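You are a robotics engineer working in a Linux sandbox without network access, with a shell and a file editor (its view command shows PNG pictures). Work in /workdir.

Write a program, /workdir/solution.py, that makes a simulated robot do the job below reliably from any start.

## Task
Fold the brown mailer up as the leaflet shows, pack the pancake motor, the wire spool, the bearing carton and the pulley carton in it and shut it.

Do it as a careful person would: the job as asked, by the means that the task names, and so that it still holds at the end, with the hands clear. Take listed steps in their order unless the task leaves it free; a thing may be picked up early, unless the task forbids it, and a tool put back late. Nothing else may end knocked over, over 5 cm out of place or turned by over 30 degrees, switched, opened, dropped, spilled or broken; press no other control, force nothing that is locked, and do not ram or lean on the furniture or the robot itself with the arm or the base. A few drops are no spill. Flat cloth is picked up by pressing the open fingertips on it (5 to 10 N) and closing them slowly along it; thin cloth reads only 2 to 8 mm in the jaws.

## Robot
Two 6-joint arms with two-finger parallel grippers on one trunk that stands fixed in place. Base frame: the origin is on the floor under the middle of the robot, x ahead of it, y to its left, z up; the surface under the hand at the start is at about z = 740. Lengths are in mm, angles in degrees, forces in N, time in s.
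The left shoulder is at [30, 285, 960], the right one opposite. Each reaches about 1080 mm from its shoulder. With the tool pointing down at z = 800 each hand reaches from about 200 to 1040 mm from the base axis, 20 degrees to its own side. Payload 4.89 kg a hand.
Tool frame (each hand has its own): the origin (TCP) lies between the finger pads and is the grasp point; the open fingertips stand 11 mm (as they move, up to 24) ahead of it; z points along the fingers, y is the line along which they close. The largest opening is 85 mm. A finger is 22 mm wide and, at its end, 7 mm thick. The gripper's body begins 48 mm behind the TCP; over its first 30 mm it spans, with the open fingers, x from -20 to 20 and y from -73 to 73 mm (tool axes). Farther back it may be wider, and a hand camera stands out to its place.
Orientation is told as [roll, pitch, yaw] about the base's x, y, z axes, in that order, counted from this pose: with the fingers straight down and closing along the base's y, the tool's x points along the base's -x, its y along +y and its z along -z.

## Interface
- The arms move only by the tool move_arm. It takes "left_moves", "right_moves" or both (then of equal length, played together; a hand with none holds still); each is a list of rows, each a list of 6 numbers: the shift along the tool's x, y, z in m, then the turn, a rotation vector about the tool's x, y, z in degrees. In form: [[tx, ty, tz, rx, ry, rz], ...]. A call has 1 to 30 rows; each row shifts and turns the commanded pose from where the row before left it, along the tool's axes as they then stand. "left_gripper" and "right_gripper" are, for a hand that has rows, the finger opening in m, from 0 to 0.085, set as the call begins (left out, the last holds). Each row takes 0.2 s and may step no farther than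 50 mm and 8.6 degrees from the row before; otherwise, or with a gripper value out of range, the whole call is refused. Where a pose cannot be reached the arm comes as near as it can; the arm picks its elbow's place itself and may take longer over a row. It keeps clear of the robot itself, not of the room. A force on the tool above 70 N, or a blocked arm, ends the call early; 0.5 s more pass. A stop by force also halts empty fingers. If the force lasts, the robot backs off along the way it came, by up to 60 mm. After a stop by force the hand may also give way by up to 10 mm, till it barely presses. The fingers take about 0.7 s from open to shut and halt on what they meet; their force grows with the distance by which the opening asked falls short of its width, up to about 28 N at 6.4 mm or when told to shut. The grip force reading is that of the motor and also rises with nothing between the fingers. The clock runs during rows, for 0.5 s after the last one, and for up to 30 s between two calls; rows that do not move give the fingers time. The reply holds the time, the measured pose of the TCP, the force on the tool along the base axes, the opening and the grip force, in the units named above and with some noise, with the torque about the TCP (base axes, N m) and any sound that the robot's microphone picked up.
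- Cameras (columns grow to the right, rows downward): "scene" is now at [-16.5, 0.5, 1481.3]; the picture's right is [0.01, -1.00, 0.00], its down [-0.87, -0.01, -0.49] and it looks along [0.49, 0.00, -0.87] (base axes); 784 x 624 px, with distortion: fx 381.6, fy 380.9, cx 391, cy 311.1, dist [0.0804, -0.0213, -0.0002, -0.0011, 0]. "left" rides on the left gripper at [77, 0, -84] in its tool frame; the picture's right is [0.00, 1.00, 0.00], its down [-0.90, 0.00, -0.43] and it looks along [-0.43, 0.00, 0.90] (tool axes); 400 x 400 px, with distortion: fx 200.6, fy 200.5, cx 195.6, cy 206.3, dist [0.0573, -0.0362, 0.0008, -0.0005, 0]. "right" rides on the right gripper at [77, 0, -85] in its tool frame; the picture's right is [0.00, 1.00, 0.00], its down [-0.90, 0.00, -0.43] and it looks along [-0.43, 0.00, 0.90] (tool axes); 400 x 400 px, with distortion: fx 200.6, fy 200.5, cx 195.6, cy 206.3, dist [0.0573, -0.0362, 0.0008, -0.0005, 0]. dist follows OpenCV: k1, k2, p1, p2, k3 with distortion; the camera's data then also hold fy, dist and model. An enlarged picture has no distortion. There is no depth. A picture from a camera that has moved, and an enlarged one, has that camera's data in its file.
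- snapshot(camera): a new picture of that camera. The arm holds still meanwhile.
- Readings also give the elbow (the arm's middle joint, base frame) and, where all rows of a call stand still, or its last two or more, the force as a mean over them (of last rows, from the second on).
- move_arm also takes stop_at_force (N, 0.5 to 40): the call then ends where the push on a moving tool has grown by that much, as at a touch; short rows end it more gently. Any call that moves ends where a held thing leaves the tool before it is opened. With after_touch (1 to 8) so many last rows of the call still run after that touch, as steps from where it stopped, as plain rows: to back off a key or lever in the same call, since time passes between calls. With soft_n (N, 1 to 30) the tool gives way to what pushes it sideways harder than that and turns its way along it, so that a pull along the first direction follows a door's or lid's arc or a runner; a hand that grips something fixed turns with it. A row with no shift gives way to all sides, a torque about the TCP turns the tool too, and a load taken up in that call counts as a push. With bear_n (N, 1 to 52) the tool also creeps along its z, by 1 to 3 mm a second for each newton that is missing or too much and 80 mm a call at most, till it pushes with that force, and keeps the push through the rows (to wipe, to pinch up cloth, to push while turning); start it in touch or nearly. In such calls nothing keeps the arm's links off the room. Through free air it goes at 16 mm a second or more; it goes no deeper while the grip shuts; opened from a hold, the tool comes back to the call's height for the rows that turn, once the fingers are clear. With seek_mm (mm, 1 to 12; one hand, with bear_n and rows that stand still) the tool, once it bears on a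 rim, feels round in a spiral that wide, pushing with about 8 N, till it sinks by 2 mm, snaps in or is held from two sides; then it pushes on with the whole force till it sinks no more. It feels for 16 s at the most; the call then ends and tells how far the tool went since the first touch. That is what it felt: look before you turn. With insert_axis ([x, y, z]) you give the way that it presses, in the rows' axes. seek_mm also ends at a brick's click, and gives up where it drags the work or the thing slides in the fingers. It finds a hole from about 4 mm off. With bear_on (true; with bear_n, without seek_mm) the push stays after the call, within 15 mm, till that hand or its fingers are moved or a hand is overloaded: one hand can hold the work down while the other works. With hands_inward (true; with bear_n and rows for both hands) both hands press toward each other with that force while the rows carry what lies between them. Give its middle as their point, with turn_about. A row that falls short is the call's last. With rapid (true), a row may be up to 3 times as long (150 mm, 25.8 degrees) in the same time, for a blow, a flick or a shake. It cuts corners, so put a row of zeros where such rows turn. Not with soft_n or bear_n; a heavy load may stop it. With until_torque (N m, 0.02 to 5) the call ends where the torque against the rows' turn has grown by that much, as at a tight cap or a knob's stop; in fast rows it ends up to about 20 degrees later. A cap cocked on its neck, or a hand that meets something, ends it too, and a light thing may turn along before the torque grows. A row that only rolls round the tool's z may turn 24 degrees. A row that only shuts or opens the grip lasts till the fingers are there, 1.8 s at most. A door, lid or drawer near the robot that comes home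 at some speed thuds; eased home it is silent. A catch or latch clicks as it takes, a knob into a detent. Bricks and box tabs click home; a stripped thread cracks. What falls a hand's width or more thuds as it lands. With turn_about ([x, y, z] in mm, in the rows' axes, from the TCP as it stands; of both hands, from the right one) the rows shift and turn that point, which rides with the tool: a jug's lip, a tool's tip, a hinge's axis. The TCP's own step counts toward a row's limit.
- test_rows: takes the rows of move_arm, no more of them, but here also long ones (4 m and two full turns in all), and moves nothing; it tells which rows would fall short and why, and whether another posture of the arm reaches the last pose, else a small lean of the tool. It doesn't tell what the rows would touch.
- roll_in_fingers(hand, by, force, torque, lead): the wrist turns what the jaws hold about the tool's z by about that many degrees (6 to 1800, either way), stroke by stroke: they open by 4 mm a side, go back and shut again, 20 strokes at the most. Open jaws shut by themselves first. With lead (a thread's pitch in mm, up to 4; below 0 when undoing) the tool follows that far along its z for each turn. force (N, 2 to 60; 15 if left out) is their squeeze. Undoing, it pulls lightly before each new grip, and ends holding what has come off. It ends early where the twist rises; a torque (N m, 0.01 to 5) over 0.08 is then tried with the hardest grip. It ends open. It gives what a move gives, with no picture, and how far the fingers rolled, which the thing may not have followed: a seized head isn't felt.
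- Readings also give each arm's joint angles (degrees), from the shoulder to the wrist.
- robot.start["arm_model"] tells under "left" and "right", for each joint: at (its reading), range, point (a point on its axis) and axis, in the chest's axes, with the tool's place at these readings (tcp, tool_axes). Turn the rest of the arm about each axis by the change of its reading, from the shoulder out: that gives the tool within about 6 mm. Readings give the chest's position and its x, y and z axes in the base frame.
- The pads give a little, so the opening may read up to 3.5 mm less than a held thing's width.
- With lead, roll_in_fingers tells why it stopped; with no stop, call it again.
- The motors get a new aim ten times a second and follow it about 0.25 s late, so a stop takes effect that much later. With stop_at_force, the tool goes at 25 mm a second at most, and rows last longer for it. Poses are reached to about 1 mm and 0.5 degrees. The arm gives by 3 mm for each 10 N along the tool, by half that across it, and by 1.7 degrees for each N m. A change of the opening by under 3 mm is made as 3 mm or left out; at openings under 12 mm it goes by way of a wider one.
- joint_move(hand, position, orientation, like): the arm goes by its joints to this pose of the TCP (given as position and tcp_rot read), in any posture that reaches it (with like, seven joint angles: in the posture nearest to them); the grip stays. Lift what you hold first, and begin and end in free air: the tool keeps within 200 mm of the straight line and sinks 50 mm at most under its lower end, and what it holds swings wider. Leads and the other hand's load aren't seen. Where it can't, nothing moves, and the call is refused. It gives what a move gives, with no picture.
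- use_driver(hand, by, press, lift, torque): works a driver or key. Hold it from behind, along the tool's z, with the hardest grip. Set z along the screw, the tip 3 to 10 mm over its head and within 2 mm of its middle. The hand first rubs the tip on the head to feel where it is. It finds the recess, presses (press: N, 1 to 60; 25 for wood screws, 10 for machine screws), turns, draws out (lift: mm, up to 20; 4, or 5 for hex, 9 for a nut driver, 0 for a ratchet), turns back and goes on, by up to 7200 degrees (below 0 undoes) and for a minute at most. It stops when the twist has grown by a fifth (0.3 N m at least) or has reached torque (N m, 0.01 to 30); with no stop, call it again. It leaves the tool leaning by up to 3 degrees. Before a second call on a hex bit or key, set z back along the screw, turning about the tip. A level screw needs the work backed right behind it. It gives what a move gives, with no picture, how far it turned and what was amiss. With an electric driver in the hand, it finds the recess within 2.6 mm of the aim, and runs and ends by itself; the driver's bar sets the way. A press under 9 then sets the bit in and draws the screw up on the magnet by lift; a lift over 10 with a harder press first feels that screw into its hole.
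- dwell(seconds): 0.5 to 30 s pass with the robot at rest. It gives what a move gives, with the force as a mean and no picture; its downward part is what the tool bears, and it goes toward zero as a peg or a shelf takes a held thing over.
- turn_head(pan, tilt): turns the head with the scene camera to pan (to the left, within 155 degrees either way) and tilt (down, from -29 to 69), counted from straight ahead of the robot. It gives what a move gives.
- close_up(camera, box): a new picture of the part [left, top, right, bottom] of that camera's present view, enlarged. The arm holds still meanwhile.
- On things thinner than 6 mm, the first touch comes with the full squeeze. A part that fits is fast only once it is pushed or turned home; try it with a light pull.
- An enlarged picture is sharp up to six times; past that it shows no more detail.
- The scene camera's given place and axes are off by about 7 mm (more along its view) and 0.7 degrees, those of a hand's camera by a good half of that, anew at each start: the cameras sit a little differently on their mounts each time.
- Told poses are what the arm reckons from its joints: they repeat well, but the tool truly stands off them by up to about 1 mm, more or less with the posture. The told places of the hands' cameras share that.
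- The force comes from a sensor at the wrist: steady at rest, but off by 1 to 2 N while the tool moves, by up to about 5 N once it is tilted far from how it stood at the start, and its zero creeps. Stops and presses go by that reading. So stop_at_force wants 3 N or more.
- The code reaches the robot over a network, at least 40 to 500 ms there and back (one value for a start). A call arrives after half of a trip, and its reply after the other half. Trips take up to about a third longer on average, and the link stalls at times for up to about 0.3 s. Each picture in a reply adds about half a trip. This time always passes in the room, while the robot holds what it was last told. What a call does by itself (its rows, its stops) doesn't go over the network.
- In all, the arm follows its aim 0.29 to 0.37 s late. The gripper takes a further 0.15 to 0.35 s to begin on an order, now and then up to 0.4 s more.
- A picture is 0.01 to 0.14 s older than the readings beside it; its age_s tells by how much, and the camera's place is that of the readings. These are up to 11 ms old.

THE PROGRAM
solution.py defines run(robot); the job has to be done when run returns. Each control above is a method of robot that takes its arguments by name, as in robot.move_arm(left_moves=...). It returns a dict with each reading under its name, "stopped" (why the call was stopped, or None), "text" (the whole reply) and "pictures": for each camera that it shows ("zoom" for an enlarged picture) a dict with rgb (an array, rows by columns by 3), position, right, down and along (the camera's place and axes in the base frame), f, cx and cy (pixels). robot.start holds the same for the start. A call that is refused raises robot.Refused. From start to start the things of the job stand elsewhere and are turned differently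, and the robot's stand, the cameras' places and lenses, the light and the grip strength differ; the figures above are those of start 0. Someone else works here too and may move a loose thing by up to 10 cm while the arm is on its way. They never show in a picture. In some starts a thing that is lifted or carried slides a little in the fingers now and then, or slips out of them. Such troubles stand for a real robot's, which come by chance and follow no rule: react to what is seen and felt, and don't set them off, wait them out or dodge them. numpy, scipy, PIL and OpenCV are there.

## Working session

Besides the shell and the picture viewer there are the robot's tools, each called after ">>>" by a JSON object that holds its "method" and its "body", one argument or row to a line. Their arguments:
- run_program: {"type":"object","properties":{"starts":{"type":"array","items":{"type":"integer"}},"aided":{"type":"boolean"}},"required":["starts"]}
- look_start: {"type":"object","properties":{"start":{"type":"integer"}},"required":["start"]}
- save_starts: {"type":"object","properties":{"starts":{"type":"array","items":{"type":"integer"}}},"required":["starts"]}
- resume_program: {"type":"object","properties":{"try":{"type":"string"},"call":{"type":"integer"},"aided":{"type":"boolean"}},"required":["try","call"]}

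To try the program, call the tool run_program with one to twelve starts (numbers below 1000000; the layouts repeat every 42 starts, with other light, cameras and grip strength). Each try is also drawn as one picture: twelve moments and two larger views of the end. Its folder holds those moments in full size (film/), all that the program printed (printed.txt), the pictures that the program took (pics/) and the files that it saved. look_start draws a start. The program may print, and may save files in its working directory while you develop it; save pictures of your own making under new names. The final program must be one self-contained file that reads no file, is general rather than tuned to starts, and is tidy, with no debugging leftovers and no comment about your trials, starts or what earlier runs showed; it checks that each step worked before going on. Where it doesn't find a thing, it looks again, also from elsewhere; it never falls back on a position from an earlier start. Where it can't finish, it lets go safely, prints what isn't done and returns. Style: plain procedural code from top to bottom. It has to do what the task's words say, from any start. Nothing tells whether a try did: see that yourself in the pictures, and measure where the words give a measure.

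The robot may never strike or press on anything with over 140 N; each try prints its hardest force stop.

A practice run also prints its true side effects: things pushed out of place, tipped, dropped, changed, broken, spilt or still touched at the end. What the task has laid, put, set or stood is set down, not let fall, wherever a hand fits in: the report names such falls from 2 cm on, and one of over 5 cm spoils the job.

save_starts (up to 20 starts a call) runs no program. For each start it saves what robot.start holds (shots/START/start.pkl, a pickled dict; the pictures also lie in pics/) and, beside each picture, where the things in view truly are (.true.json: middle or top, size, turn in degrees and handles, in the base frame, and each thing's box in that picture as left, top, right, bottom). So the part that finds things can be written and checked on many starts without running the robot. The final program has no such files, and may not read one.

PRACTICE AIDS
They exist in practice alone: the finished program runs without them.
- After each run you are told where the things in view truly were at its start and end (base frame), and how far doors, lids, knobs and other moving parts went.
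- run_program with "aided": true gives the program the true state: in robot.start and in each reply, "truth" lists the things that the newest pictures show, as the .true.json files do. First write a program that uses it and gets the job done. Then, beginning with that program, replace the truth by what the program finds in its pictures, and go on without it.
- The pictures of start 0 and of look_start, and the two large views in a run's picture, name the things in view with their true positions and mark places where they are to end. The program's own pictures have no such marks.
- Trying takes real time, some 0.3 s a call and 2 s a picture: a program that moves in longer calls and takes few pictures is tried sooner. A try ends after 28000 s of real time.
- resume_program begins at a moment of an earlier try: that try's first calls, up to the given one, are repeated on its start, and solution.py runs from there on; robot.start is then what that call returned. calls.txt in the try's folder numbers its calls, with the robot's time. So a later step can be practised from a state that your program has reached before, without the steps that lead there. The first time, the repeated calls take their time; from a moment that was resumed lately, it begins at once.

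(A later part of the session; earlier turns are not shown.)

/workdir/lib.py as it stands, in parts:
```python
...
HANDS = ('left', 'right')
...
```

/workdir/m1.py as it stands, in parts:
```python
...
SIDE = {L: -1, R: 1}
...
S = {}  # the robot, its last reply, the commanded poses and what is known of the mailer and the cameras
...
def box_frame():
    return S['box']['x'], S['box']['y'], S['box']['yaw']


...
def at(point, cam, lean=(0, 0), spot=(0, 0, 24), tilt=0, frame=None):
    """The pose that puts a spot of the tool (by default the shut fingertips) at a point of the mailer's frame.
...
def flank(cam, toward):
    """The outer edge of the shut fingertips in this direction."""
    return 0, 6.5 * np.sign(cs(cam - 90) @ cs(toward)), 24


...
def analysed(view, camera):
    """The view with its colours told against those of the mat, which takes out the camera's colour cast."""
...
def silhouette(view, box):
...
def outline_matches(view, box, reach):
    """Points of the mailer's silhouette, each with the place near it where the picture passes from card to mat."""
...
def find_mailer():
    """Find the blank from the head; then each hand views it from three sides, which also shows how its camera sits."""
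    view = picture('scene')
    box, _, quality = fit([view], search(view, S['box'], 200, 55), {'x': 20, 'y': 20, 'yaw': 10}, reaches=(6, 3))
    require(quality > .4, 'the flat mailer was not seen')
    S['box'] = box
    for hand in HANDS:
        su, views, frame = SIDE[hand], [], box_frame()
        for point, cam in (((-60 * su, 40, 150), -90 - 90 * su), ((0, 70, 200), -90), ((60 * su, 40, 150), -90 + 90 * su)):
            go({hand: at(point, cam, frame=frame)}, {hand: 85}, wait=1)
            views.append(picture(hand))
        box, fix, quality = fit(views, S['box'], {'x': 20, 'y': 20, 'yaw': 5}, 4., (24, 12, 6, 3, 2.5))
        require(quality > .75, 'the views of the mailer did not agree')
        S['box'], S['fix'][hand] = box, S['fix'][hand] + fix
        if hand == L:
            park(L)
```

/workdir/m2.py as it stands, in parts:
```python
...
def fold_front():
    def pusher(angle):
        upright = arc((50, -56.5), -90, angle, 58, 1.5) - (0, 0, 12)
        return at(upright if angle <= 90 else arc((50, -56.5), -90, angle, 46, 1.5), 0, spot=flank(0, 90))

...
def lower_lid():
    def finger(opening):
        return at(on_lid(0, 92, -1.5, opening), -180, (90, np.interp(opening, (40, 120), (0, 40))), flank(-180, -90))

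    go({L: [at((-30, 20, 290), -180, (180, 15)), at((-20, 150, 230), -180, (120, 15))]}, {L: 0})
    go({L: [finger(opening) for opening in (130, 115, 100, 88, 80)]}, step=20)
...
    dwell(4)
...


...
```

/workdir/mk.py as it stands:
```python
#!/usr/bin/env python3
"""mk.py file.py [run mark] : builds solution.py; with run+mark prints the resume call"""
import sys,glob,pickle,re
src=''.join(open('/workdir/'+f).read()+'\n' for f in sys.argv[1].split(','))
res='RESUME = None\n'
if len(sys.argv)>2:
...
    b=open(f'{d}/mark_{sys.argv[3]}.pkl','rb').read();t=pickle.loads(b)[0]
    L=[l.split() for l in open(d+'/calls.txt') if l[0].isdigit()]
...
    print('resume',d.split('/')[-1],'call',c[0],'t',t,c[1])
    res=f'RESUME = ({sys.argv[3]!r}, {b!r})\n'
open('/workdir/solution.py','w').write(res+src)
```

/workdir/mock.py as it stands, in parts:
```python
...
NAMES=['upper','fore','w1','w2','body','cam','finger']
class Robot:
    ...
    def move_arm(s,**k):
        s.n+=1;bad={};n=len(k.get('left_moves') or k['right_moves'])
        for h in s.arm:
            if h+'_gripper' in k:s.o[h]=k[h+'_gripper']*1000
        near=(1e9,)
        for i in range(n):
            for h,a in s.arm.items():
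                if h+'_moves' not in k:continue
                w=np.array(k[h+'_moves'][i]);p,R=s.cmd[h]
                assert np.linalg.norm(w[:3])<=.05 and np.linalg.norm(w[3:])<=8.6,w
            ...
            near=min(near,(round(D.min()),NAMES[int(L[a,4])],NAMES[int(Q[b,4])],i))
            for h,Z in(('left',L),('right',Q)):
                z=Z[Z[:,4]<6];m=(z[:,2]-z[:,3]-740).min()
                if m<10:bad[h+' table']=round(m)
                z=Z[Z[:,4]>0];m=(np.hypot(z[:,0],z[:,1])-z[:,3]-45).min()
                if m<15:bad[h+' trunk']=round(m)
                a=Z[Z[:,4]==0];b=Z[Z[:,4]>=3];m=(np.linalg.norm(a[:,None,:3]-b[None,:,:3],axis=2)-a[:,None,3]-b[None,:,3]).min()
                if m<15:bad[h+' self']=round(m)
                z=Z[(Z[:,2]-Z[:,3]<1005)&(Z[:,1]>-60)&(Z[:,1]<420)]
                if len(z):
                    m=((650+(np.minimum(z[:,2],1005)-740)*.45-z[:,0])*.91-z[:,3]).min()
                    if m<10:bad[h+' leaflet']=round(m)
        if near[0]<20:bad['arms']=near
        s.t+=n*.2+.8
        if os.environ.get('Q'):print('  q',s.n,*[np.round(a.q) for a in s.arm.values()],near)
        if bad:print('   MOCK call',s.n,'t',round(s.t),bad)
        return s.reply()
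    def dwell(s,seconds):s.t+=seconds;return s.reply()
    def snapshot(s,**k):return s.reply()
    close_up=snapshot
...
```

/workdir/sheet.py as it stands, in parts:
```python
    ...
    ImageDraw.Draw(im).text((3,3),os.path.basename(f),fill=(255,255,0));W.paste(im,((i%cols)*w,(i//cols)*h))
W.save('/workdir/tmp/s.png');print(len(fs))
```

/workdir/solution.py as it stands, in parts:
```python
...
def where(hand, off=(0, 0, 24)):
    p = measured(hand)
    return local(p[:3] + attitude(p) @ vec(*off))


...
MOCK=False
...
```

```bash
    go({L: [finger(opening) for opening in (72, 64, 56)]}, step=8)
    go({L: [finger(opening) for opening in (48, 40, 30, 22)]}, step=15)
    dwell(4)
    go({L: [finger(35), finger(50), finger(65), moved(finger(65), (0, 15, 50))]}, step=25)
    expect({'lid': 35}, 6)
    look(L, {'lid': (-24, 80)})
    require(S['box']['lid'] > 15, 'the lid did not stay down')


def tuck_in():
    """With one fingertip on the lid and one on the tuck flap, steer the flap in behind the front wall; press it home."""
    def astride(opening, bend, back=0):
        tilt = 90 - opening + bend
        c, s = cs(tilt)
        point = on_lid(0, 109.5, 0, opening) + 30 * vec(0, -s, c) + 1.5 * vec(0, c, s)
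        return at(point, -180, spot=pad(-180, -90, 52, back), tilt=np.degrees(np.arcsin(30 * cs(bend)[1] / 52)) - opening)

    go({L: astride(55, 60, 45)}, {L: 52}, wait=1)
    go({L: [astride(*angles) for angles in ((55, 60), (46, 62), (40, 70), (38, 85), (36, 100), (35, 118), (32, 120),
                                            (26, 118), (20, 114), (15, 108))]}, step=7)
    go({L: [at((0, v, w), -180, spot=pad(-180, 90, 52)) for v, w in ((-12, 74), (-20, 66), (-22, 58))]}, step=5)
    go({L: at((0, -40, 95), -180)})
    go({}, {L: 0}, wait=2)
    go({L: at((0, -40, 54), -180)}, step=5)
    dwell(6)
    go({L: at((-20, -60, 150), -180)}, {L: 60})
    expect({'lid': 90, 'tuck': 88}, 2)
    look(L, {'lid': (20, 92), 'tuck': (50, 90)})
    require(S['box']['lid'] > 84 and S['box']['tuck'] > 78, 'the lid did not stay shut')


def swap():
    shift(R, (0, 0, 120))


STEPS = [
    ('find', find_mailer), ('front', fold_front), ('near', lambda: carry(NEAR)), ('raise', raise_lid), ('back', fold_back),
    ('far', lambda: carry(FAR)), ('earsL', lambda: fold_ears(L)), ('swap', swap), ('earsR', lambda: fold_ears(R)),
    ('sideR', lambda: raise_side(R)), ('rollR', lambda: roll_side(R)), ('change', lambda: change_sides(R)),
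    ('sideL', lambda: raise_side(L)), ('rollL', lambda: roll_side(L)), ('ready', ready_to_pack),
    *[(name.split()[1][:3] + name[0], lambda name=name: pack(name)) for name in ITEMS],
    ('wingL', lambda: fold_wing(L)), ('wingR', lambda: fold_wing(R)), ('tuck', fold_tuck), ('lid', lower_lid), ('shut', tuck_in),
    ('end', let_go),
]


def begin(robot):
    S.update(robot=robot, reply=robot.start, clicks=0, tint={}, fix={camera: np.zeros(6) for camera in ('scene', *HANDS)},
             box={'x': 350, 'y': 150, 'yaw': -90, **dict.fromkeys(PANELS, 0)}, spread={'x': 10, 'y': 10, 'yaw': 4})
    S['cmd'] = {hand: measured(hand, -180) for hand in HANDS}
E
cat > dev.py <<'E'

# ---- dev layer
import pickle, traceback
np.set_printoptions(suppress=True, precision=1, linewidth=200)
SHORT={'front wall':'front','back wall':'back','tuck flap':'tuck'}
def tname(n):
    n=n.replace('brown mailer ',''); n=SHORT.get(n,n)
    return n.replace('lid wing','wing').replace('outer wall','outer').replace('wall top','top').replace('inner wall','inner')
def ab(n): return ''.join(w[0] for w in n.split()).upper() if ' ' in n else n
class Spy:
    def __init__(s,r): s.r=r; s.start=r.start; s.Refused=r.Refused; s.truth=[]; s.log=open('moves.txt','w'); s.pics=[]
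    def __getattr__(s,name):
        def f(**k):
            r=getattr(s.r,name)(**k); s.truth=r.get('truth',s.truth)
            if 'left_position' in r:
                S['reply']=r; t=f"{r['time_s']:.1f} {S.get('step')} {name[:4]}"
                for h in HANDS:
                    p=measured(h,0); t+=f" |{h[0]}{local(p[:3]+attitude(p)[:,2]*tip(r[h+'_opening']))} F{force(h)} o{gap(h):.1f}"
                ex=[l[:150] for l in r['text'].split('\n') if l.startswith(('stopped','heard')) or 'reach' in l]
                print(t,' '.join(f"{ab(tname(x['name']))}={x['now']:.0f}" for x in s.truth if abs(x.get('now',0))>1.5),ex or '',file=s.log,flush=True)
                if ex: LOG('  !!',r['time_s'],ex)
            else: s.pics.append(r['text'][-120:])
            return r
        return f
OUT=open('log.txt','w')
def LOG(*a): print(*a,file=OUT,flush=True)
LOOKS=[]
_match=match
def match(view,doubts):
    prior=dict(S['box']); q,box=_match(view,doubts); T={tname(t['name']):t for t in S['robot'].truth}; m=T.get('brown mailer')
    s=f"  look#{len(S['robot'].pics)} q{q:.2f} d{vec(*[box[k]-prior[k] for k in ('x','y','yaw')])}"
    if m: s+=f" err{vec(box['x'],box['y'],box['yaw'])-(*m['centre'][:2],m['yaw'])}"
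    for n in PANELS:
        if S['spread'].get(n) or n in (doubts or ()): s+=f" {ab(n)}={box[n]:.0f}"+(f"/{T[n]['now']:.0f}" if n in T else '')
    LOG(s); LOOKS.append(dict(n=len(S['robot'].pics),step=S.get('step'),prior=prior,spread=dict(S['spread']),doubts=doubts,fix=dict(S['fix']),truth=T,box=box,q=q)); pickle.dump(LOOKS,open('looks.pkl','wb'))
    return q,box
_require=require
def require(c,t):
    if not c: LOG('  FAIL',t)
    if not c and not (LENIENT and any(w in t for w in LENIENT)): _require(c,t)
def mark(name):
    pickle.dump((S['reply']['time_s'],{k:v for k,v in S.items() if k not in ('robot','reply')}),open(f'mark_{name}.pkl','wb'))
LENIENT=('did not stay','did not come')
if 'find_item' not in globals():
  def find_item(name):
    picture(R); t=[t for t in S['robot'].truth if t['name']==name][0]
    return (*t['centre'][:2],t['yaw']),9
def run(robot):
    begin(Spy(robot)); i=0
    if RESUME: S.update(pickle.loads(RESUME[1])[1]); i=[n for n,f in STEPS].index(RESUME[0])
    try:
        for n,f in STEPS[i:]:
            S['step']=n; mark(n); LOG('==',n,round(S['reply']['time_s'])); f()
            if n=='find': LOG('  fix',S['fix'][L],S['fix'][R])
            if n==globals().get('UNTIL'): break
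    except RuntimeError as e: print('FAILED in',n,e); picture('scene')
E
python3 - <<'E'
s=open('/workdir/mk.py').read()
s=s.replace("open('/workdir/lib.py').read()+'\\n'+","").replace("if l[3]=='move_arm'","if l[3] in ('move_arm','dwell')").replace("glob.glob(f'/workdir/runs/{int(sys.argv[2]):03d}_*')[0]","glob.glob(f'/workdir/runs/'+(sys.argv[2] if '_' in sys.argv[2] else f'{int(sys.argv[2]):03d}_*'))[0]")
open('/workdir/mk.py','w').write(s)
E
cat mk.py | tail -9; head -5 runs/029_start0/calls.txt; grep -n snapshot runs/029_start0/calls.txt | tail -2
```

```text
res='RESUME = None\n'
if len(sys.argv)>2:
    d=glob.glob(f'/workdir/runs/'+(sys.argv[2] if '_' in sys.argv[2] else f'{int(sys.argv[2]):03d}_*'))[0]
    b=open(f'{d}/mark_{sys.argv[3]}.pkl','rb').read();t=pickle.loads(b)[0]
    L=[l.split() for l in open(d+'/calls.txt') if l[0].isdigit()]
    c=min((l for l in L if l[3] in ('move_arm','dwell')),key=lambda l:abs(float(l[1])-t))
    print('resume',d.split('/')[-1],'call',c[0],'t',t,c[1])
    res=f'RESUME = ({sys.argv[3]!r}, {b!r})\n'
open('/workdir/solution.py','w').write(res+src)
1 1.7 s move_arm
2 5.3 s move_arm
3 6.9 s move_arm
4 7.9 s move_arm
5 11.8 s move_arm
328:328 565.1 s snapshot
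331:331 572.1 s snapshot
```

```bash
cd /workdir && python3 - <<'E'
s=open('mock.py').read()
a=s.index("                z=Z[(Z[:,2]-Z[:,3]<1005)"); b=s.index("        if near[0]<20")
s=s[:a]+'''                lf=[t for t in s.start['truth'] if t['name']=='mailer leaflet'][0]; c,n=np.array(lf['centre'][:2]),np.radians(lf['yaw']+90)
                a=(Z[:,:2]-c)@[np.cos(n),np.sin(n)]; b=(Z[:,:2]-c)@[-np.sin(n),np.cos(n)]; k=(Z[:,2]-Z[:,3]<1005)&(abs(b)<215+Z[:,3])
                if k.any():
                    m=(((-108+(np.minimum(Z[:,2],1005)-740)*.45-a)*.91-Z[:,3])[k]).min()
                    if m<10:bad[h+' leaflet']=round(m)
                if h+'_moves' in kw and G:
                    fast=np.linalg.norm(kw[h+'_moves'][i][:3])>.026
                    if i==0:s.cloud=G['placed'](G['S']['box'],CLOUD[0],CLOUD[1])
                    if i==0 or not hasattr(s,'cloud'):s.cloud=G['placed'](G['S']['box'],CLOUD[0],CLOUD[1])
                    z=Z[(Z[:,4]>1)&((Z[:,4]<6)|fast)];D2=np.linalg.norm(z[:,None,:3]-s.cloud[None],axis=2)-z[:,3:4];a,b=np.unravel_index(D2.argmin(),D2.shape)
                    key=f"{h} {NAMES[int(z[a,4])]}~{list(G['PANELS'])[CLOUD[1][b]]}"
                    if D2.min()<2:bad[key]=min(bad.get(key,9),round(D2.min()))
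'''+s[b:]
s=s.replace("s.n+=1;bad={};n=len(k.get('left_moves') or k['right_moves'])","s.n+=1;bad={};n=len(k.get('left_moves') or k['right_moves']);kw=k;rows=n")
s=s.replace("k=(Z[:,2]-Z[:,3]<1005)","kk=(Z[:,2]-Z[:,3]<1005)").replace("if k.any()","if kk.any()").replace("Z[:,3])[k])","Z[:,3])[kk])").replace("s.t+=n*.2+.8","s.t+=rows*.2+.8")
s=s.replace("'   MOCK call',s.n,'t',round(s.t),bad","'   MOCK',G['S'].get('step'),[f.lineno for f in inspect.stack() if f.filename=='solution.py' and f.function not in ('go','shift','f')][0],bad")
a=s.index("    def snapshot(s,**k)")
s=s[:a]+'''    def snapshot(s,camera):
        p=dict(s.start['pictures'][camera]); s.t+=.3
        if camera!='scene':
            t,R=s.cmd[camera]; p.update(position=t+R@[77,0,-84],right=R[:,1],down=R@[-.903,0,-.43],along=R@[-.43,0,.903],mat=np.zeros((400,400),bool))
            m=G['silhouette'](p,G['S']['box']); p['rgb']=np.where(m[...,None],[150,128,100],[120,150,138]).astype(np.uint8); del p['mat']
        return {'text':'','pictures':{camera:p},'truth':s.start['truth']}
G={}
import inspect
if __name__=='__main__':
    src=open('/workdir/solution.py').read();os.chdir('/workdir/tmp');g=G;exec(compile(src,'solution.py','exec'),g);g['RESUME']=None
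    P,O=g['POINTS'],g['OWNERS'];mid=np.array([P[O==n].mean(0) for n in range(O.max()+1)])[O];CLOUD=np.r_[P[::2],(P+(mid-P)*.35)[::3],(P+(mid-P)*.7)[::5]],np.r_[O[::2],O[::3],O[::5]]
    lines=src.split('\\n')
    def force(h):
        f=inspect.currentframe().f_back;l=lines[f.f_lineno-1];v=f.f_locals;n=f.f_code.co_name
        if l.strip().startswith('idle'):return np.zeros(3)
        if n=='hold':return np.array([0,0,v['newton']])
        if n=='lift':return 12*np.r_[g['cs'](v['out'])*g['cs'](v['angle'])[0],g['cs'](v['angle'])[1]]
        if n=='raise_side':return np.array([9*v['su'],0,0])
        return np.zeros(3)
    g['force']=force;g['require']=lambda *a:0
    if not os.environ.get('V'):g['match']=lambda v,d:(1,g['S']['box'])
    def fi(name,*a,**k):
        t=[t for t in r.start['truth'] if t['name']==name][0];return (*t['centre'][:2],t['yaw']),9
    g['find_item']=fi
    r=Robot(int(sys.argv[1]) if len(sys.argv)>1 else 0);g['run'](r);print('total time',round(r.t),'calls',r.n)
'''
open('mock.py','w').write(s)
E
./mk.py m1.py,m2.py,dev.py; time V=1 python3 mock.py 0; grep -c look tmp/log.txt; grep -E "q0\.[0-7]" tmp/log.txt | cut -c1-150
```

```text
   MOCK far 532 {'right body~lid': -18, 'right body~tuck': -34}
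   MOCK earsL 605 {'left finger~left front ear': -2}
   MOCK earsR 605 {'right finger~right front ear': -2}
   MOCK sideR 655 {'arms': (11, 'body', 'finger', 10)}
   MOCK rollR 678 {'right finger~right inner': -8}
   MOCK sideL 655 {'arms': (10, 'finger', 'body', 10)}
   MOCK rollL 678 {'left finger~left inner': -7}
   MOCK wingL 770 {'left finger~left wing': -4}
   MOCK wingR 770 {'right finger~right wing': -3}
   MOCK tuck 784 {'left cam~left wing': -2}
   MOCK shut 818 {'left body~tuck': -4}
   MOCK shut 820 {'left body~tuck': -7}
   MOCK shut 821 {'left finger~tuck': -15}
   MOCK shut 823 {'left body~tuck': -9}
   MOCK shut 825 {'left finger~tuck': -10}
total time 543 calls 227
30
real	0m11.091s
user	0m10.740s
sys	0m0.313s
```

```bash
cd /workdir && python3 mock.py 0 | sort > tmp/base.txt; for n in 2 3 5 8 10 11 12 13 14 17; do (python3 mock.py $n | sort | comm -13 tmp/base.txt - | grep -v total | sed "s/^/$n/" ) ; done
```

```text
2   MOCK earsR 605 {'right finger~right back ear': -1}
2   MOCK front 513 {'arms': (15, 'w2', 'w2', 11)}
2   MOCK front 515 {'arms': (16, 'w2', 'w2', 0)}
2   MOCK tuck 784 {'left cam~tuck': 1, 'left cam~left wing': -17}
3   MOCK front 513 {'arms': (17, 'w2', 'w2', 11)}
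3   MOCK front 515 {'arms': (18, 'w2', 'w2', 0)}
5   MOCK earsR 605 {'right finger~right back ear': -1}
5   MOCK far 532 {'right body~lid': -20, 'right body~tuck': -34}
5   MOCK lid 799 {'left leaflet': 9}
5   MOCK shut 823 {'left body~tuck': -10}
5   MOCK tuck 784 {'left cam~tuck': 1, 'left cam~left wing': -17}
8   MOCK earsR 605 {'right finger~right back ear': -1}
8   MOCK far 532 {'right body~lid': -32, 'right body~tuck': -33}
8   MOCK find 440 {'right j5': 171}
8   MOCK front 513 {'arms': (0, 'w2', 'w2', 11)}
8   MOCK front 515 {'arms': (2, 'w2', 'w2', 0)}
8   MOCK sideL 655 {'arms': (11, 'finger', 'body', 10)}
10   MOCK earsL 605 {'left finger~left back ear': 0}
10   MOCK earsR 605 {'right finger~right back ear': -1}
10   MOCK lid 799 {'left leaflet': -2}
11   MOCK earsR 605 {'right finger~right back ear': -1}
11   MOCK far 532 {'right body~lid': -32, 'right body~tuck': -33}
11   MOCK shut 823 {'left body~tuck': -10}
11   MOCK shut 825 {'left finger~tuck': -11}
11   MOCK tuck 784 {'left cam~tuck': 1, 'left cam~left wing': -17}
12   MOCK lid 799 {'left leaflet': 9}
13   MOCK earsR 605 {'right finger~right back ear': -1}
13   MOCK far 532 {'right body~lid': -31, 'right body~tuck': -33}
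13   MOCK sideL 655 {'arms': (11, 'finger', 'body', 10)}
13   MOCK sideR 655 {'arms': (11, 'body', 'finger', 10)}
14   MOCK far 532 {'right body~lid': -20, 'right body~tuck': -34}
17   MOCK earsR 605 {'right finger~right back ear': -1}
17   MOCK front 513 {'arms': (7, 'w2', 'w2', 11)}
17   MOCK front 515 {'arms': (8, 'w2', 'w2', 0)}
```

```bash
cd /workdir && python3 - <<'E'
s=open('m1.py').read()
s=s.replace("""        su, views, frame = SIDE[hand], [], box_frame()
        for point, cam in (((-60 * su, 40, 150), -90 - 90 * su), ((0, 70, 200), -90), ((60 * su, 40, 150), -90 + 90 * su)):""","""        su, views, frame = SIDE[hand], [], (*at((0, 50, 0), 0)[:2], -90)
        for point, cam in (((-60 * su, -10, 150), -90 - 85 * su), ((0, 20, 200), -90), ((60 * su, -10, 150), -90 + 90 * su)):""")
open('m1.py','w').write(s)
s=open('m2.py').read()
s=s.replace("46, 1.5), 0, spot=flank(0, 90))","46, 1.5), 0, (0, 6), flank(0, 90))").replace("(40, 120), (0, 40))","(40, 120), (0, 30))").replace("(130, 115, 100, 88, 80)","(127, 115, 100, 88, 80)")
open('m2.py','w').write(s)
E
./mk.py m1.py,m2.py,dev.py; for n in 8 10 17; do (python3 mock.py $n | grep -E "front [0-9]|find|leaflet|near" | sed "s/^/$n/" ) ; done
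```

```text
(no output)
```

>>> {"method": "run_program", "body": {
  "starts": [8,12],
  "aided": true
}}

```text
start 8: the program ran to its end; ended at 584 s after 309 calls; force stops 0; side effects: none; picture: runs/031_start8/film.png
truly, at the start (base frame, mm): brown mailer middle [366.0, 163.0, 741.0], turned -123.0 degrees; pancake motor middle [374.0, -148.0, 764.0], turned -64.0 degrees; brown mailer inside top [369.0, 161.0, 743.0], turned -123.0 degrees; wire spool middle [407.0, -216.0, 758.0], turned -64.0 degrees; bearing carton middle [298.0, -184.0, 758.0], turned -64.0 degrees; pulley carton middle [331.0, -253.0, 759.0], turned -64.0 degrees; brown mailer left lid wing middle [565.0, 156.0, 741.0], turned to 0.0 degrees (shut 90.0, open 0.0); brown mailer lid middle [508.0, 70.0, 741.0], turned to -0.0 degrees (shut 90.0, open 0.0); brown mailer left back ear middle [499.0, 213.0, 741.0], turned to 0.0 degrees (shut 90.0, open 0.0); brown mailer back wall middle [438.0, 116.0, 741.0], turned to -0.0 degrees (shut 90.0, open 0.0); brown mailer tuck flap middle [575.0, 26.0, 741.0], turned to -0.0 degrees (shut 90.0, open 0.0); mailer leaflet middle [788.0, 155.0, 873.0], turned -91.0 degrees; brown mailer left outer wall middle [433.0, 265.0, 741.0], turned to -0.0 degrees (shut 90.0, open 0.0); brown mailer right lid wing middle [452.0, -17.0, 741.0], turned to 0.0 degrees (shut 90.0, open 0.0); brown mailer left wall top middle [451.0, 292.0, 741.0], turned to 0.0 degrees (shut 90.0, open 0.0); brown mailer left inner wall middle [468.0, 319.0, 741.0], turned to 0.0 degrees (shut 90.0, open 0.0)
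truly, at the end (base frame, mm): brown mailer middle [442.0, 211.0, 741.0], turned -91.0 degrees; brown mailer left wall top middle [444.0, 301.0, 799.0], turned to 92.9 degrees (shut 90.0, open 0.0); brown mailer left outer wall middle [444.0, 304.0, 771.0], turned to 89.5 degrees (shut 90.0, open 0.0); spares board middle [352.0, -200.0, 744.0], turned -64.0 degrees; brown mailer left inner wall middle [443.0, 297.0, 771.0], turned to 86.4 degrees (shut 90.0, open 0.0); brown mailer right wall top middle [440.0, 120.0, 799.0], turned to 92.1 degrees (shut 90.0, open 0.0); brown mailer lid middle [443.0, 211.0, 797.0], turned to 91.3 degrees (shut 90.0, open 0.0); brown mailer right outer wall middle [440.0, 117.0, 771.0], turned to 89.5 degrees (shut 90.0, open 0.0); brown mailer right inner wall middle [441.0, 124.0, 771.0], turned to 87.2 degrees (shut 90.0, open 0.0); brown mailer front wall middle [385.0, 212.0, 770.0], turned to 89.2 degrees (shut 90.0, open 0.0); brown mailer tuck flap middle [388.0, 212.0, 769.0], turned to 88.2 degrees (shut 90.0, open 0.0); brown mailer back wall middle [498.0, 210.0, 771.0], turned to 91.1 degrees (shut 90.0, open 0.0); blue shop towel middle [520.0, 677.0, 754.0], its own corners [[543.0, 669.0, 741.0], [576.0, 736.0, 743.0], [553.0, 695.0, 761.0], [436.0, 594.0, 741.0]], 29% lying open
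truly, parts that move: brown mailer left lid wing turns from 90 (shut) to 0 (open) degrees: 0 at the start, 0 to 167.1 on the way, 98.4 at the end; brown mailer lid turns from 90 (shut) to 0 (open) degrees: -0 at the start, -47.8 to 91.4 on the way, 91.3 at the end; brown mailer left back ear turns from 90 (shut) to 0 (open) degrees: 0 at the start, -73.8 to 150.3 on the way, 89.5 at the end; brown mailer back wall turns from 90 (shut) to 0 (open) degrees: -0 at the start, -0 to 161.1 on the way, 91.1 at the end; brown mailer tuck flap turns from 90 (shut) to 0 (open) degrees: -0 at the start, -11.2 to 114.3 on the way, 88.2 at the end; brown mailer left outer wall turns from 90 (shut) to 0 (open) degrees: -0 at the start, -0 to 90.5 on the way, 89.5 at the end; brown mailer right lid wing turns from 90 (shut) to 0 (open) degrees: 0 at the start, -0.8 to 172 on the way, 101.6 at the end; brown mailer left wall top turns from 90 (shut) to 0 (open) degrees: 0 at the start, 0 to 99.3 on the way, 92.9 at the end

start 12: the program ran to its end; ended at 332 s after 150 calls; force stops 0; side effects: mailer is still touched; mailer right side is still touched; mailer right inner is still touched; picture: runs/031_start12/film.png
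truly, at the start (base frame, mm): brown mailer middle [330.0, 216.0, 741.0], turned -65.0 degrees; pancake motor middle [379.0, -123.0, 764.0], turned -68.0 degrees; brown mailer inside top [334.0, 218.0, 743.0], turned -65.0 degrees; wire spool middle [408.0, -194.0, 758.0], turned -68.0 degrees; bearing carton middle [302.0, -156.0, 758.0], turned -68.0 degrees; pulley carton middle [331.0, -226.0, 759.0], turned -68.0 degrees; brown mailer right lid wing middle [528.0, 195.0, 741.0], turned to 0.0 degrees (shut 90.0, open 0.0); brown mailer right back ear middle [455.0, 148.0, 741.0], turned to 0.0 degrees (shut 90.0, open 0.0); mailer leaflet middle [754.0, 180.0, 873.0], turned -89.0 degrees; brown mailer lid middle [484.0, 288.0, 741.0], turned to -0.0 degrees (shut 90.0, open 0.0); brown mailer back wall middle [408.0, 252.0, 741.0], turned to -0.0 degrees (shut 90.0, open 0.0); brown mailer tuck flap middle [556.0, 322.0, 741.0], turned to -0.0 degrees (shut 90.0, open 0.0); brown mailer right outer wall middle [382.0, 105.0, 741.0], turned to -0.0 degrees (shut 90.0, open 0.0); brown mailer right wall top middle [396.0, 76.0, 741.0], turned to 0.0 degrees (shut 90.0, open 0.0); brown mailer right inner wall middle [410.0, 47.0, 741.0], turned to 0.0 degrees (shut 90.0, open 0.0); brown mailer left lid wing middle [441.0, 382.0, 741.0], turned to 0.0 degrees (shut 90.0, open 0.0)
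truly, at the end (base frame, mm): brown mailer middle [455.0, 207.0, 744.0], turned -94.0 degrees; pancake motor middle [379.0, -123.0, 764.0], turned -68.0 degrees; brown mailer inside top [459.0, 207.0, 746.0], turned -94.0 degrees; wire spool middle [408.0, -194.0, 758.0], turned -68.0 degrees; bearing carton middle [302.0, -156.0, 758.0], turned -68.0 degrees; pulley carton middle [331.0, -226.0, 759.0], turned -68.0 degrees; brown mailer right inner wall middle [450.0, 128.0, 775.0], turned to 19.8 degrees (shut 90.0, open 0.0); brown mailer right outer wall middle [448.0, 112.0, 776.0], turned to 83.6 degrees (shut 90.0, open 0.0); brown mailer right wall top middle [448.0, 112.0, 802.0], turned to 136.5 degrees (shut 90.0, open 0.0); brown mailer left front ear middle [426.0, 301.0, 772.0], turned to 89.6 degrees (shut 90.0, open 0.0); brown mailer left back ear middle [498.0, 297.0, 773.0], turned to 87.0 degrees (shut 90.0, open 0.0); brown mailer left outer wall middle [464.0, 330.0, 742.0], turned to 2.7 degrees (shut 90.0, open 0.0); brown mailer front wall middle [395.0, 213.0, 773.0], turned to 82.6 degrees (shut 90.0, open 0.0); brown mailer back wall middle [517.0, 204.0, 773.0], turned to 80.1 degrees (shut 90.0, open 0.0); brown mailer right back ear middle [525.0, 95.0, 772.0], turned to -43.2 degrees (shut 90.0, open 0.0); brown mailer right front ear middle [370.0, 107.0, 772.0], turned to -47.0 degrees (shut 90.0, open 0.0)
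truly, parts that move: brown mailer right lid wing turns from 90 (shut) to 0 (open) degrees: 0 at the start, -0.8 to 0.8 on the way, -0.7 at the end; brown mailer right back ear turns from 90 (shut) to 0 (open) degrees: 0 at the start, -79.1 to 0.5 on the way, -43.2 at the end; brown mailer lid turns from 90 (shut) to 0 (open) degrees: -0 at the start, -49.1 to 31 on the way, -23 at the end; brown mailer back wall turns from 90 (shut) to 0 (open) degrees: -0 at the start, -0 to 161.7 on the way, 80.1 at the end; brown mailer tuck flap turns from 90 (shut) to 0 (open) degrees: -0 at the start, -8.8 to 90 on the way, 6.6 at the end; brown mailer right outer wall turns from 90 (shut) to 0 (open) degrees: -0 at the start, -0 to 87.9 on the way, 83.6 at the end; brown mailer right wall top turns from 90 (shut) to 0 (open) degrees: 0 at the start, -0.1 to 136.5 on the way, 136.5 at the end; brown mailer right inner wall turns from 90 (shut) to 0 (open) degrees: 0 at the start, 0 to 24.7 on the way, 19.8 at the end
FAILED in rollR the inner wall jammed
```

```bash
cd /workdir; cat runs/031_start8/log.txt | cut -c1-170
```

```text
== find 0
  fix [ 2.   6.5 -0.2 -0.1  0.2  0.3] [ 0.9  4.7 -2.9 -0.3  0.2 -0. ]
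== front 25
  look#8 q0.98 d[-0.4  1.3 -0.1] err[-0.7  0.4 -0.3]
  look#9 q0.96 d[ 0.3 -1.   0. ] err[-0.4 -0.6 -0.3]
  look#10 q0.85 d[ 0.6 -0.5  0.7] err[ 0.2 -0.1  0.4] front=93/94 LFE=-42/-43 RFE=-44/-43
== near 70
  look#11 q0.82 d[ 0.   0.3 -0. ] err[0.2 0.1 0.4] front=93/94 LFE=-42/-43 RFE=-42/-43
  look#12 q0.96 d[ 0.7  0.1 -0.1] err[-0.3  0.1 -0.1] front=90/90 LFE=-44/-43 RFE=-43/-43
== raise 81
  look#13 q0.98 d[ 0.6 -0.1 -0. ] err[ 0.3  0.  -0.1] front=88/90 LFE=-44 RFE=-43
  look#14 q1.00 d[0.3 1.8 0.1] err[-0.4  0.9  0. ] front=88/90 LFE=-44 RFE=-43
== back 132
  look#15 q0.93 d[-0.   0.1  1. ] err[-1.4 -0.1  0.1] front=90/90 back=92/92 lid=-23/-21 tuck=5/4 LFE=-41 LBE=-32 RFE=-44/-43 RBE=-38/-37
== far 161
  look#16 q0.95 d[ 0.2 -0.1 -0. ] err[-1.2 -0.2  0. ] front=90/90 back=92/92 lid=-25/-21 tuck=5/4 LFE=-42/-43 LBE=-32 RFE=-43/-43 RBE=-38/-37
  look#17 q0.97 d[ 1.5  0.1 -0. ] err[-0.5 -0.9 -0. ] front=90/90 back=90/90 lid=-28/-21 tuck=5/4 LFE=-43/-43 LBE=-32 RFE=-43/-43 RBE=-38/-37
== earsL 172
  look#18 q0.97 d[0.  0.7 0. ] err[-0.5 -0.1 -0. ] front=90/90 back=90/90 lid=-22/-21 tuck=5/4 LFE=-43 LBE=-30/-37 RFE=-43/-43 RBE=-37/-37
  look#19 q0.75 d[0.5 2.6 0.4] err[-1.   1.5  0.4] front=91/86 back=86/85 lid=-22/-21 tuck=5 LFE=88 LBE=88 RFE=-43/-43 RBE=-37/-37
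== swap 211
== earsR 214
  look#20 q0.93 d[-0.7 -0.8 -0.4] err[-0.7  0.6 -0. ] front=87/86 back=85/85 lid=-20/-21 tuck=5/4 RFE=-42 RBE=-38/-37
  look#21 q0.84 d[ 1.9 -1.  -0.7] err[ 0.2 -0.4  0.2] front=87/87 back=83/82 lid=-21/-21 tuck=5 RFE=88 RBE=88
== sideR 254
  look#22 q0.69 d[-1.  -0.   0.1] err[-0.8 -0.4  0.3] front=87/87 back=81/82 lid=-20/-21 tuck=5 RO=50 RT=29/29 RI=10/10
== rollR 279
  !! 298.4 ['heard: click, click']
  look#23 q0.57 d[ 1.9 -0.6  0.8] err[ 1.1 -1.   1.1] front=86/88 back=89/88 lid=-19/-21 tuck=5 RO=90
== change 300
  look#24 q0.88 d[-1.2  1.1 -0.5] err[-0.1  0.1  0.6] front=89 back=88/88 lid=-19/-21 tuck=5/5
== sideL 312
  look#25 q0.69 d[-0.3  3.5 -0.1] err[-1.4  1.5 -0.5] front=89/88 back=88/88 lid=-20 tuck=5 LO=51 LT=31/30 LI=9/11
== rollL 338
  !! 356.4 ['heard: click, click']
  look#26 q0.72 d[0.9 1.1 0.1] err[-1.5  1.7 -0.4] front=91/89 back=89/89 lid=-20/-21 tuck=5 LO=90
== ready 358
== spow 364
  look#29 q0.68 d[-0.3 -0.5 -0.1] err[-0.8  2.1 -0.5] lid=-19/-21 tuck=5/5
== carb 386
  look#34 q0.67 d[-0.  -0.5 -0. ] err[-0.8  1.7 -0.5] lid=-19/-21 tuck=5/5
== motp 406
  look#39 q0.65 d[-0.1  0.2  0. ] err[-0.9  1.9 -0.5] lid=-19/-21 tuck=5/5
== carp 428
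  look#44 q0.67 d[0.1 0.  0. ] err[-0.8  1.9 -0.4] lid=-19/-21 tuck=5/5
== wingL 452
  look#47 q0.89 d[ 1.8 -1.8  0.2] err[ 1.   0.1 -0.2] lid=-20/-21 tuck=4/5
  look#48 q0.84 d[-10.7   0.2  -0.1] err[-0.7  1.3 -0.3] lid=-20/-23 tuck=2/8 LW=99/99
== wingR 483
  look#49 q0.96 d[ 0.  -0.7  0.1] err[-0.7  0.6 -0.2] lid=-19/-23 tuck=-2/8
  look#50 q0.87 d[-8.5 -1.3 -0.3] err[ 0.8 -1.7 -0.5] lid=-18/-21 tuck=-2/6 RW=99/102
== tuck 513
  look#51 q0.54 d[-0.5  0.9 -0.2] err[ 0.3 -0.7 -0.8] lid=-18/-21 tuck=-2/6
  look#52 q0.69 d[-0.4  0.8 -0.2] err[ 0.4 -0.8 -0.7] lid=-18/-21 tuck=3/6
== lid 538
  look#53 q0.93 d[-0.6  3.  -0.5] err[-2.2  1.2 -0.2] lid=40/37 tuck=62/63
== shut 555
  look#54 q0.91 d[-0.3  0.6  0.1] err[-2.5  0.8 -0.1] lid=91/91 tuck=88/88
== end 579
```

```bash
cd /workdir; cat runs/031_start12/log.txt | cut -c1-170; grep -E " (raise|earsR|swap) " runs/031_start12/moves.txt | cut -c1-200
```

```text
== find 0
  fix [ 3.2  2.1 -9.3  0.3 -0.2  0.1] [-0.9  3.6 -0.6  0.4 -0.2  0.3]
== front 29
  look#8 q0.95 d[-0.2  0.4 -0.2] err[ 1.   0.3 -0. ]
  look#9 q0.95 d[-0.6 -0.   0.2] err[0.4 0.3 0.2]
  look#10 q0.94 d[2.  0.3 0.7] err[ 0.4  0.6 -0. ] front=93/95 LFE=-41/-44 RFE=-43/-44
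== near 82
  look#11 q0.89 d[ 0.1 -0.3  0. ] err[ 0.5  0.3 -0. ] front=93/95 LFE=-41/-44 RFE=-43/-44
  look#12 q0.96 d[0.9 0.9 0.4] err[-0.1 -0.1  0.4] front=90/90 LFE=-42/-44 RFE=-45/-44
== raise 96
  look#13 q0.97 d[ 1.5 -0.2 -0.1] err[ 1.4 -0.3  0.3] front=88/90 LFE=-42 RFE=-45
  look#14 q0.99 d[ 0.9  0.3 -0.1] err[ 1.3 -0.1  0.2] front=88/90 LFE=-42 RFE=-45
== back 155
  look#15 q0.94 d[1.5 2.4 0.6] err[-0.3  0.4  0.8] front=90/90 back=92/93 lid=-22/-22 tuck=5/6 LFE=-41 LBE=-32 RFE=-45/-44 RBE=-41/-40
== far 186
  look#16 q0.97 d[ 1.  -0.1 -0.3] err[0.7 0.3 0.5] front=90/90 back=92/93 lid=-23/-22 tuck=5/6 LFE=-43/-44 LBE=-32 RFE=-44/-44 RBE=-41/-40
  look#17 q0.91 d[1.7 0.1 0. ] err[-0.3  0.1  0. ] front=90/90 back=91/91 lid=-25/-22 tuck=5/6 LFE=-43/-44 LBE=-32 RFE=-44/-44 RBE=-41/-40
== earsL 200
  look#18 q0.95 d[ 0.3  0.3 -0. ] err[0.  0.4 0. ] front=90/90 back=90/91 lid=-22/-22 tuck=5/6 LFE=-43 LBE=-33/-40 RFE=-44/-44 RBE=-39/-40
  look#19 q0.89 d[-0.3  1.4 -0.3] err[-1.3  0.8 -0.3] front=90/87 back=84/83 lid=-22/-22 tuck=5 LFE=88 LBE=88 RFE=-44/-44 RBE=-39/-40
== swap 244
== earsR 246
  look#20 q0.94 d[ 1.  -1.5  0.2] err[ 0.7 -0.6 -0.1] front=87/87 back=82/83 lid=-21/-22 tuck=5/7 RFE=-43 RBE=-40/-40
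  look#21 q0.89 d[-3.4  2.2 -3.5] err[-0.7 -0.5  0.4] front=85/84 back=83/83 lid=-21/-23 tuck=5 RFE=-48 RBE=-48
  FAIL an ear did not stay in
== sideR 290
  look#22 q0.68 d[-2.   1.2  0.5] err[-2.7  0.7  0.9] front=87/83 back=79/82 lid=-24/-23 tuck=5 RO=48 RT=31/34 RI=11/10
== rollR 319
  FAIL the inner wall jammed
98.3 raise move |l[-243.8  135.2  206.9] F[-0.5  0.3  0.4] o0.0 |r[ 30.3 136.4 109.3] F[-0.5 -1.   0.3] o0.0 front=90 
100.6 raise move |l[-244.3  133.3  206.9] F[-0.4  0.2  0.5] o0.0 |r[ 29.5 136.2  14.8] F[-0.4 -1.1  0.4] o0.0 front=90 
102.4 raise move |l[-244.1  133.   207.1] F[-0.5  0.4  0.3] o0.0 |r[ 29.2 137.4   6.3] F[ 4.2 -3.6 15.2] o0.0 front=90 
103.8 raise move |l[-244.1  132.8  207.3] F[-0.5  0.5  0.4] o0.0 |r[ 29.  137.6   6.1] F[ 7.6 -8.  29.5] o0.0 front=90 
104.9 raise move |l[-244.   132.5  207.1] F[-0.6  0.5  0.3] o0.0 |r[ 29.  137.7   6. ] F[  8.  -10.9  34.5] o0.0 front=90 
107.5 raise move |l[-15.2 253.   94.4] F[-0.9  0.   1. ] o60.1 |r[ 28.9 137.7   6. ] F[ 9.6 -9.1 34.9] o0.0 front=90 
109.6 raise move |l[-15.6 253.5   9.3] F[-0.6  0.2  0.9] o60.1 |r[ 29.  136.9   6. ] F[ 7.1 -9.2 34.1] o0.0 front=90 
111.8 raise move |l[-15.6 243.1   2.3] F[-0.5  3.5  1.3] o60.9 |r[ 28.9 137.    6. ] F[ 7.6 -8.5 34.5] o0.0 front=90 
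113.2 raise move |l[-15.5 241.9  11.1] F[-1.2  8.3 -1.2] o61.1 |r[ 28.9 137.    6. ] F[ 7.6 -8.7 34.6] o0.0 tuck=10 front=90 
114.6 raise move |l[-15.8 239.7  18.4] F[-1.   9.9 -1. ] o61.5 |r[ 28.9 137.    6. ] F[ 7.4 -8.7 34.4] o0.0 tuck=18 front=90 
116.0 raise move |l[-15.7 235.9  26.3] F[-1.4 10.6  1.1] o61.5 |r[ 28.8 137.    6. ] F[ 7.3 -8.9 34.3] o0.0 tuck=28 front=90 
117.4 raise move |l[-15.8 232.1  32.5] F[-1.1  9.9  2.2] o61.5 |r[ 28.8 137.    6. ] F[ 7.7 -8.6 34.9] o0.0 tuck=36 front=90 
119.1 raise move |l[-15.6 253.5   4.4] F[-0.2 -0.1  0.8] o60.1 |r[ 28.8 137.    6. ] F[ 7.3 -8.9 34.5] o0.0 tuck=13 front=90 
122.3 raise move |l[-14.8 212.9  36.5] F[1.1 5.3 2.6] o60.9 |r[ 28.5 137.2   5.8] F[ 7.2 -8.1 33.8] o0.0 tuck=66 front=90 
124.3 raise move |l[-15.  222.2  23.4] F[-0.1 -1.1  5. ] o2.7 |r[ 28.5 137.2   5.8] F[ 7.6 -8.3 34.1] o0.0 tuck=89 front=90 
126.1 raise move |l[-15.1 222.2  23.3] F[ 0.6 -1.1  5.5] o2.7 |r[ 28.4 137.2   5.8] F[ 7.1 -8.  33.9] o0.0 tuck=89 front=90 
127.5 raise move |l[-15.3 222.7  23.4] F[-0.1 -0.9  5.3] o2.7 |r[ 27.9 138.   39.6] F[-0.6 -1.3 -0.8] o0.0 tuck=89 front=90 
130.0 raise move |l[-15.3 223.6  23.4] F[-1.4  0.   6.1] o2.7 |r[ 9.9 20.9 80.1] F[-0.6  0.  -1.2] o0.0 tuck=90 front=90 RFE=-44 LFE=-44 
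131.8 raise move |l[-15.3 223.7  23.4] F[0.7 0.3 5.2] o2.7 |r[10.  -8.8 47. ] F[-0.8 -0.3 -0.6] o0.0 tuck=90 front=90 RFE=-44 LFE=-44 
133.2 raise move |l[-15.3 223.7  23.4] F[-1.   0.   6.1] o2.7 |r[10.1 -9.  12.8] F[-1.5 -0.3 -0.4] o0.0 tuck=90 front=90 RFE=-44 LFE=-44 
135.0 raise move |l[-15.3 223.7  23.4] F[-1.1  0.8  4.7] o2.7 |r[ 9.7 -8.   5.7] F[ 8.  -4.3 21. ] o0.0 tuck=90 front=90 RFE=-44 LFE=-44 
136.2 raise move |l[-15.4 223.7  23.3] F[-0.1  0.8  5.6] o2.7 |r[ 9.7 -8.   5.5] F[10.7 -5.3 32.2] o0.0 tuck=90 front=90 RFE=-44 LFE=-44 
137.4 raise move |l[-15.4 223.7  23.3] F[0.3 0.9 5.3] o2.7 |r[ 9.6 -8.   5.5] F[11.3 -5.4 33.9] o0.0 tuck=90 front=90 RFE=-44 LFE=-44 
142.9 raise move |l[-15.2  58.6 185.2] F[-4.2  1.9  2. ] o2.7 |r[ 9.2 -8.   5.6] F[11.1 -5.3 34.5] o0.0 tuck=-9 front=90 back=68 lid=31 RFE=-44 LFE=-44 
147.8 raise dwel |l[-15.4  58.6 185.3] F[-2.2  1.6  3.3] o2.7 |r[ 9.1 -7.9  5.6] F[ 8.8 -5.7 34.1] o0.0 tuck=-9 front=90 back=69 lid=31 RFE=-44 LFE=-44 
150.0 raise move |l[-15.4 160.5 148.4] F[-3.7  2.6  4.3] o2.7 |r[ 9.3 -7.8  5.5] F[ 8.5 -6.2 34.2] o0.0 tuck=30 front=90 lid=28 back=31 RFE=-44 LFE=-44 
152.8 raise move |l[-15.6 160.8 153.8] F[-0.7  0.3  0.5] o60.1 |r[ 9.2 -7.8  5.5] F[ 8.9 -5.2 34.3] o0.0 tuck=17 front=90 back=37 lid=15 RFE=-44 LFE=-44 
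154.9 raise move |l[-15.7 160.1 196.9] F[-0.1  0.1  0. ] o60.1 |r[ 9.1 -7.6  5.5] F[ 7.8 -5.  34. ] o0.0 front=90 tuck=16 back=34 RFE=-44 LFE=-44 lid=14 
246.3 swap move |l[-189.3   -1.7  123. ] F[-0.1 -0.2  0.4] o49.6 |r[ 44.8   1.7 108.8] F[ 0.8 -0.7  0.3] o0.0 lid=-22 front=87 back=83 RFE=-44 RBE=-40 tuck=7 
250.8 earsR move |l[-61.7  -1.7 133.9] F[-0.7 -0.2  0.5] o49.6 |r[219.5 106.8 120.3] F[ 0.8 -2.3  0.9] o0.0 lid=-22 LBE=87 LFE=90 tuck=7 front=87 back=83 RBE=-40 
252.6 earsR move |l[-46.1  -1.5 125.8] F[-0.7  0.6  0. ] o0.0 |r[219.6 106.8 120.2] F[ 1.1 -2.5  1. ] o0.0 lid=-22 LFE=90 LBE=87 tuck=7 front=87 back=83 RBE=-40 
255.0 earsR move |l[-45.6  -2.1  12. ] F[-0.4 -0.2  0.4] o0.0 |r[218.5 105.1 120.2] F[ 1.2 -2.4  1.1] o0.0 LFE=90 LBE=87 front=87 back=83 lid=-22 
256.8 earsR move |l[-45.6  -1.7   4.8] F[-1.7 -7.  31.6] o0.0 |r[218.7 104.6 120.6] F[ 1.3 -2.3  1. ] o0.0 LFE=90 LBE=87 front=87 back=83 lid=-22 
257.9 earsR move |l[-45.7  -1.5   4.7] F[-1.7 -7.9 36.7] o0.0 |r[218.8 104.5 120.8] F[ 1.  -2.1  1. ] o0.0 LFE=90 LBE=87 front=87 back=83 lid=-22 
259.9 earsR move |l[-46.8  -3.    4.6] F[ -5.6 -10.1  35.3] o0.0 |r[101.  108.2  37.8] F[26.   9.5 50.8] o0.0 RBE=-79 LFE=90 LBE=87 front=87 back=84 lid=-22 
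264.8 earsR move |l[-47.   -2.9   4.6] F[ -5.1 -11.2  36.3] o0.0 |r[60.3 32.3 18. ] F[ 0.5 -2.   1.1] o0.0 RBE=-42 LFE=90 LBE=87 front=87 back=84 
270.6 earsR dwel |l[-46.9  -2.5   4.6] F[ -4.5 -10.3  36.2] o0.0 |r[60.4 32.4 18. ] F[ 0.6 -2.1  1.3] o0.0 RBE=-42 LFE=90 LBE=87 front=87 back=84 
273.4 earsR move |l[-46.7  -2.4   4.5] F[ -4.6 -10.   36.2] o0.0 |r[194.1  21.   96. ] F[ 0.8 -1.8  1.1] o0.0 LFE=90 LBE=87 front=87 back=84 lid=-23 
275.8 earsR move |l[-47.2  -0.3   4.7] F[-5.3 -6.  36.1] o0.0 |r[ 91.1 -98.9  13.6] F[ 1.8 -1.4  1.1] o0.0 RFE=-85 LFE=90 LBE=87 front=84 back=83 
279.8 earsR move |l[-47.1  -0.2   4.7] F[-6.1 -4.8 35.1] o0.0 |r[ 60.9 -28.3  17.4] F[ 1.  -1.1  0.9] o0.0 LFE=90 LBE=87 RFE=-46 front=84 back=83 RBE=-42 
285.7 earsR dwel |l[-47.   -0.    4.7] F[-5.8 -4.6 34.9] o0.0 |r[ 61.  -28.6  17.8] F[ 1.3 -1.2  0.6] o0.0 LFE=90 LBE=87 RFE=-46 front=84 back=83 RBE=-42 
288.5 earsR move |l[-46.9   0.1   4.7] F[-5.8 -4.3 34.5] o0.0 |r[174.1 -19.5 113.1] F[ 1.1 -1.4  0.7] o0.0 LFE=90 LBE=87 front=84 back=83 lid=-23 
290.3 earsR move |l[-46.9   0.1   4.7] F[-4.9 -4.1 34.9] o0.0 |r[190.    1.1 123.2] F[ 0.  -0.7 -0.1] o49.6 LFE=90 LBE=87 front=84 back=83 lid=-23 
```

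```bash
cd /workdir
cat > vt.py <<'E'
import json,glob,time,sys,pickle
exec(open('/workdir/m1.py').read()); exec(open('/workdir/m2.py').read())
np.set_printoptions(suppress=True, precision=1, linewidth=200)
from PIL import Image
def reset(): S.update(tint={}, fix={c: np.zeros(6) for c in ('scene', *HANDS)})
reset()
def load(f):
    p={k:(np.array(v) if isinstance(v,list) else v) for k,v in json.load(open(f[:-4]+'.json')).items()}; p['rgb']=np.array(Image.open(f).convert('RGB'))
    c=f[:-4].split('_')[-1]; return analysed(p,c)
def pics(run): return [f for f in sorted(glob.glob(f'/workdir/runs/{run}/pics/*.png')) if '/000_' not in f]
def looks(run): return {l['n']:l for l in pickle.load(open(f'/workdir/runs/{run}/looks.pkl','rb'))}
def replay(run,n):
    l=looks(run)[n]; S.update(fix=l['fix'],box=dict(l['prior']),spread=l['spread']); return load(pics(run)[n-1]),l
def overlay(v,state,k=2,reach=2.5):
    im=cv2.resize(v['rgb'],None,fx=k,fy=k,interpolation=cv2.INTER_CUBIC)
    b=cv2.resize(silhouette(v,state),None,fx=k,fy=k,interpolation=cv2.INTER_NEAREST)
    im[(cv2.dilate(b,np.ones((3,3),np.uint8))>b)]=(0,0,255)
    pts,ow,edge,n,_=outline_matches(v,state,reach)
    for p in edge: cv2.circle(im,tuple(np.round((p+.5)*k-.5).astype(int).tolist()),1,(255,0,0),-1)
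    return im
def sheet(ims,cols,f='/workdir/tmp/s.png',w=None):
    h,w=(w,w) if w else ims[0].shape[:2]; W=np.zeros((h*((len(ims)+cols-1)//cols),w*cols,3),np.uint8)
    for i,m in enumerate(ims): W[i//cols*h:i//cols*h+h,i%cols*w:i%cols*w+w]=cv2.resize(m,(w,h),interpolation=cv2.INTER_AREA)
    Image.fromarray(W).save(f)
E
python3 - <<'E'
exec(open('/workdir/vt.py').read())
ims=[]
for n in (22,23,25,34,51,19):
    v,l=replay('031_start8',n); ims.append(overlay(v,l['box']))
sheet(ims,3,w=520)
E
```

```text
(no output)
```

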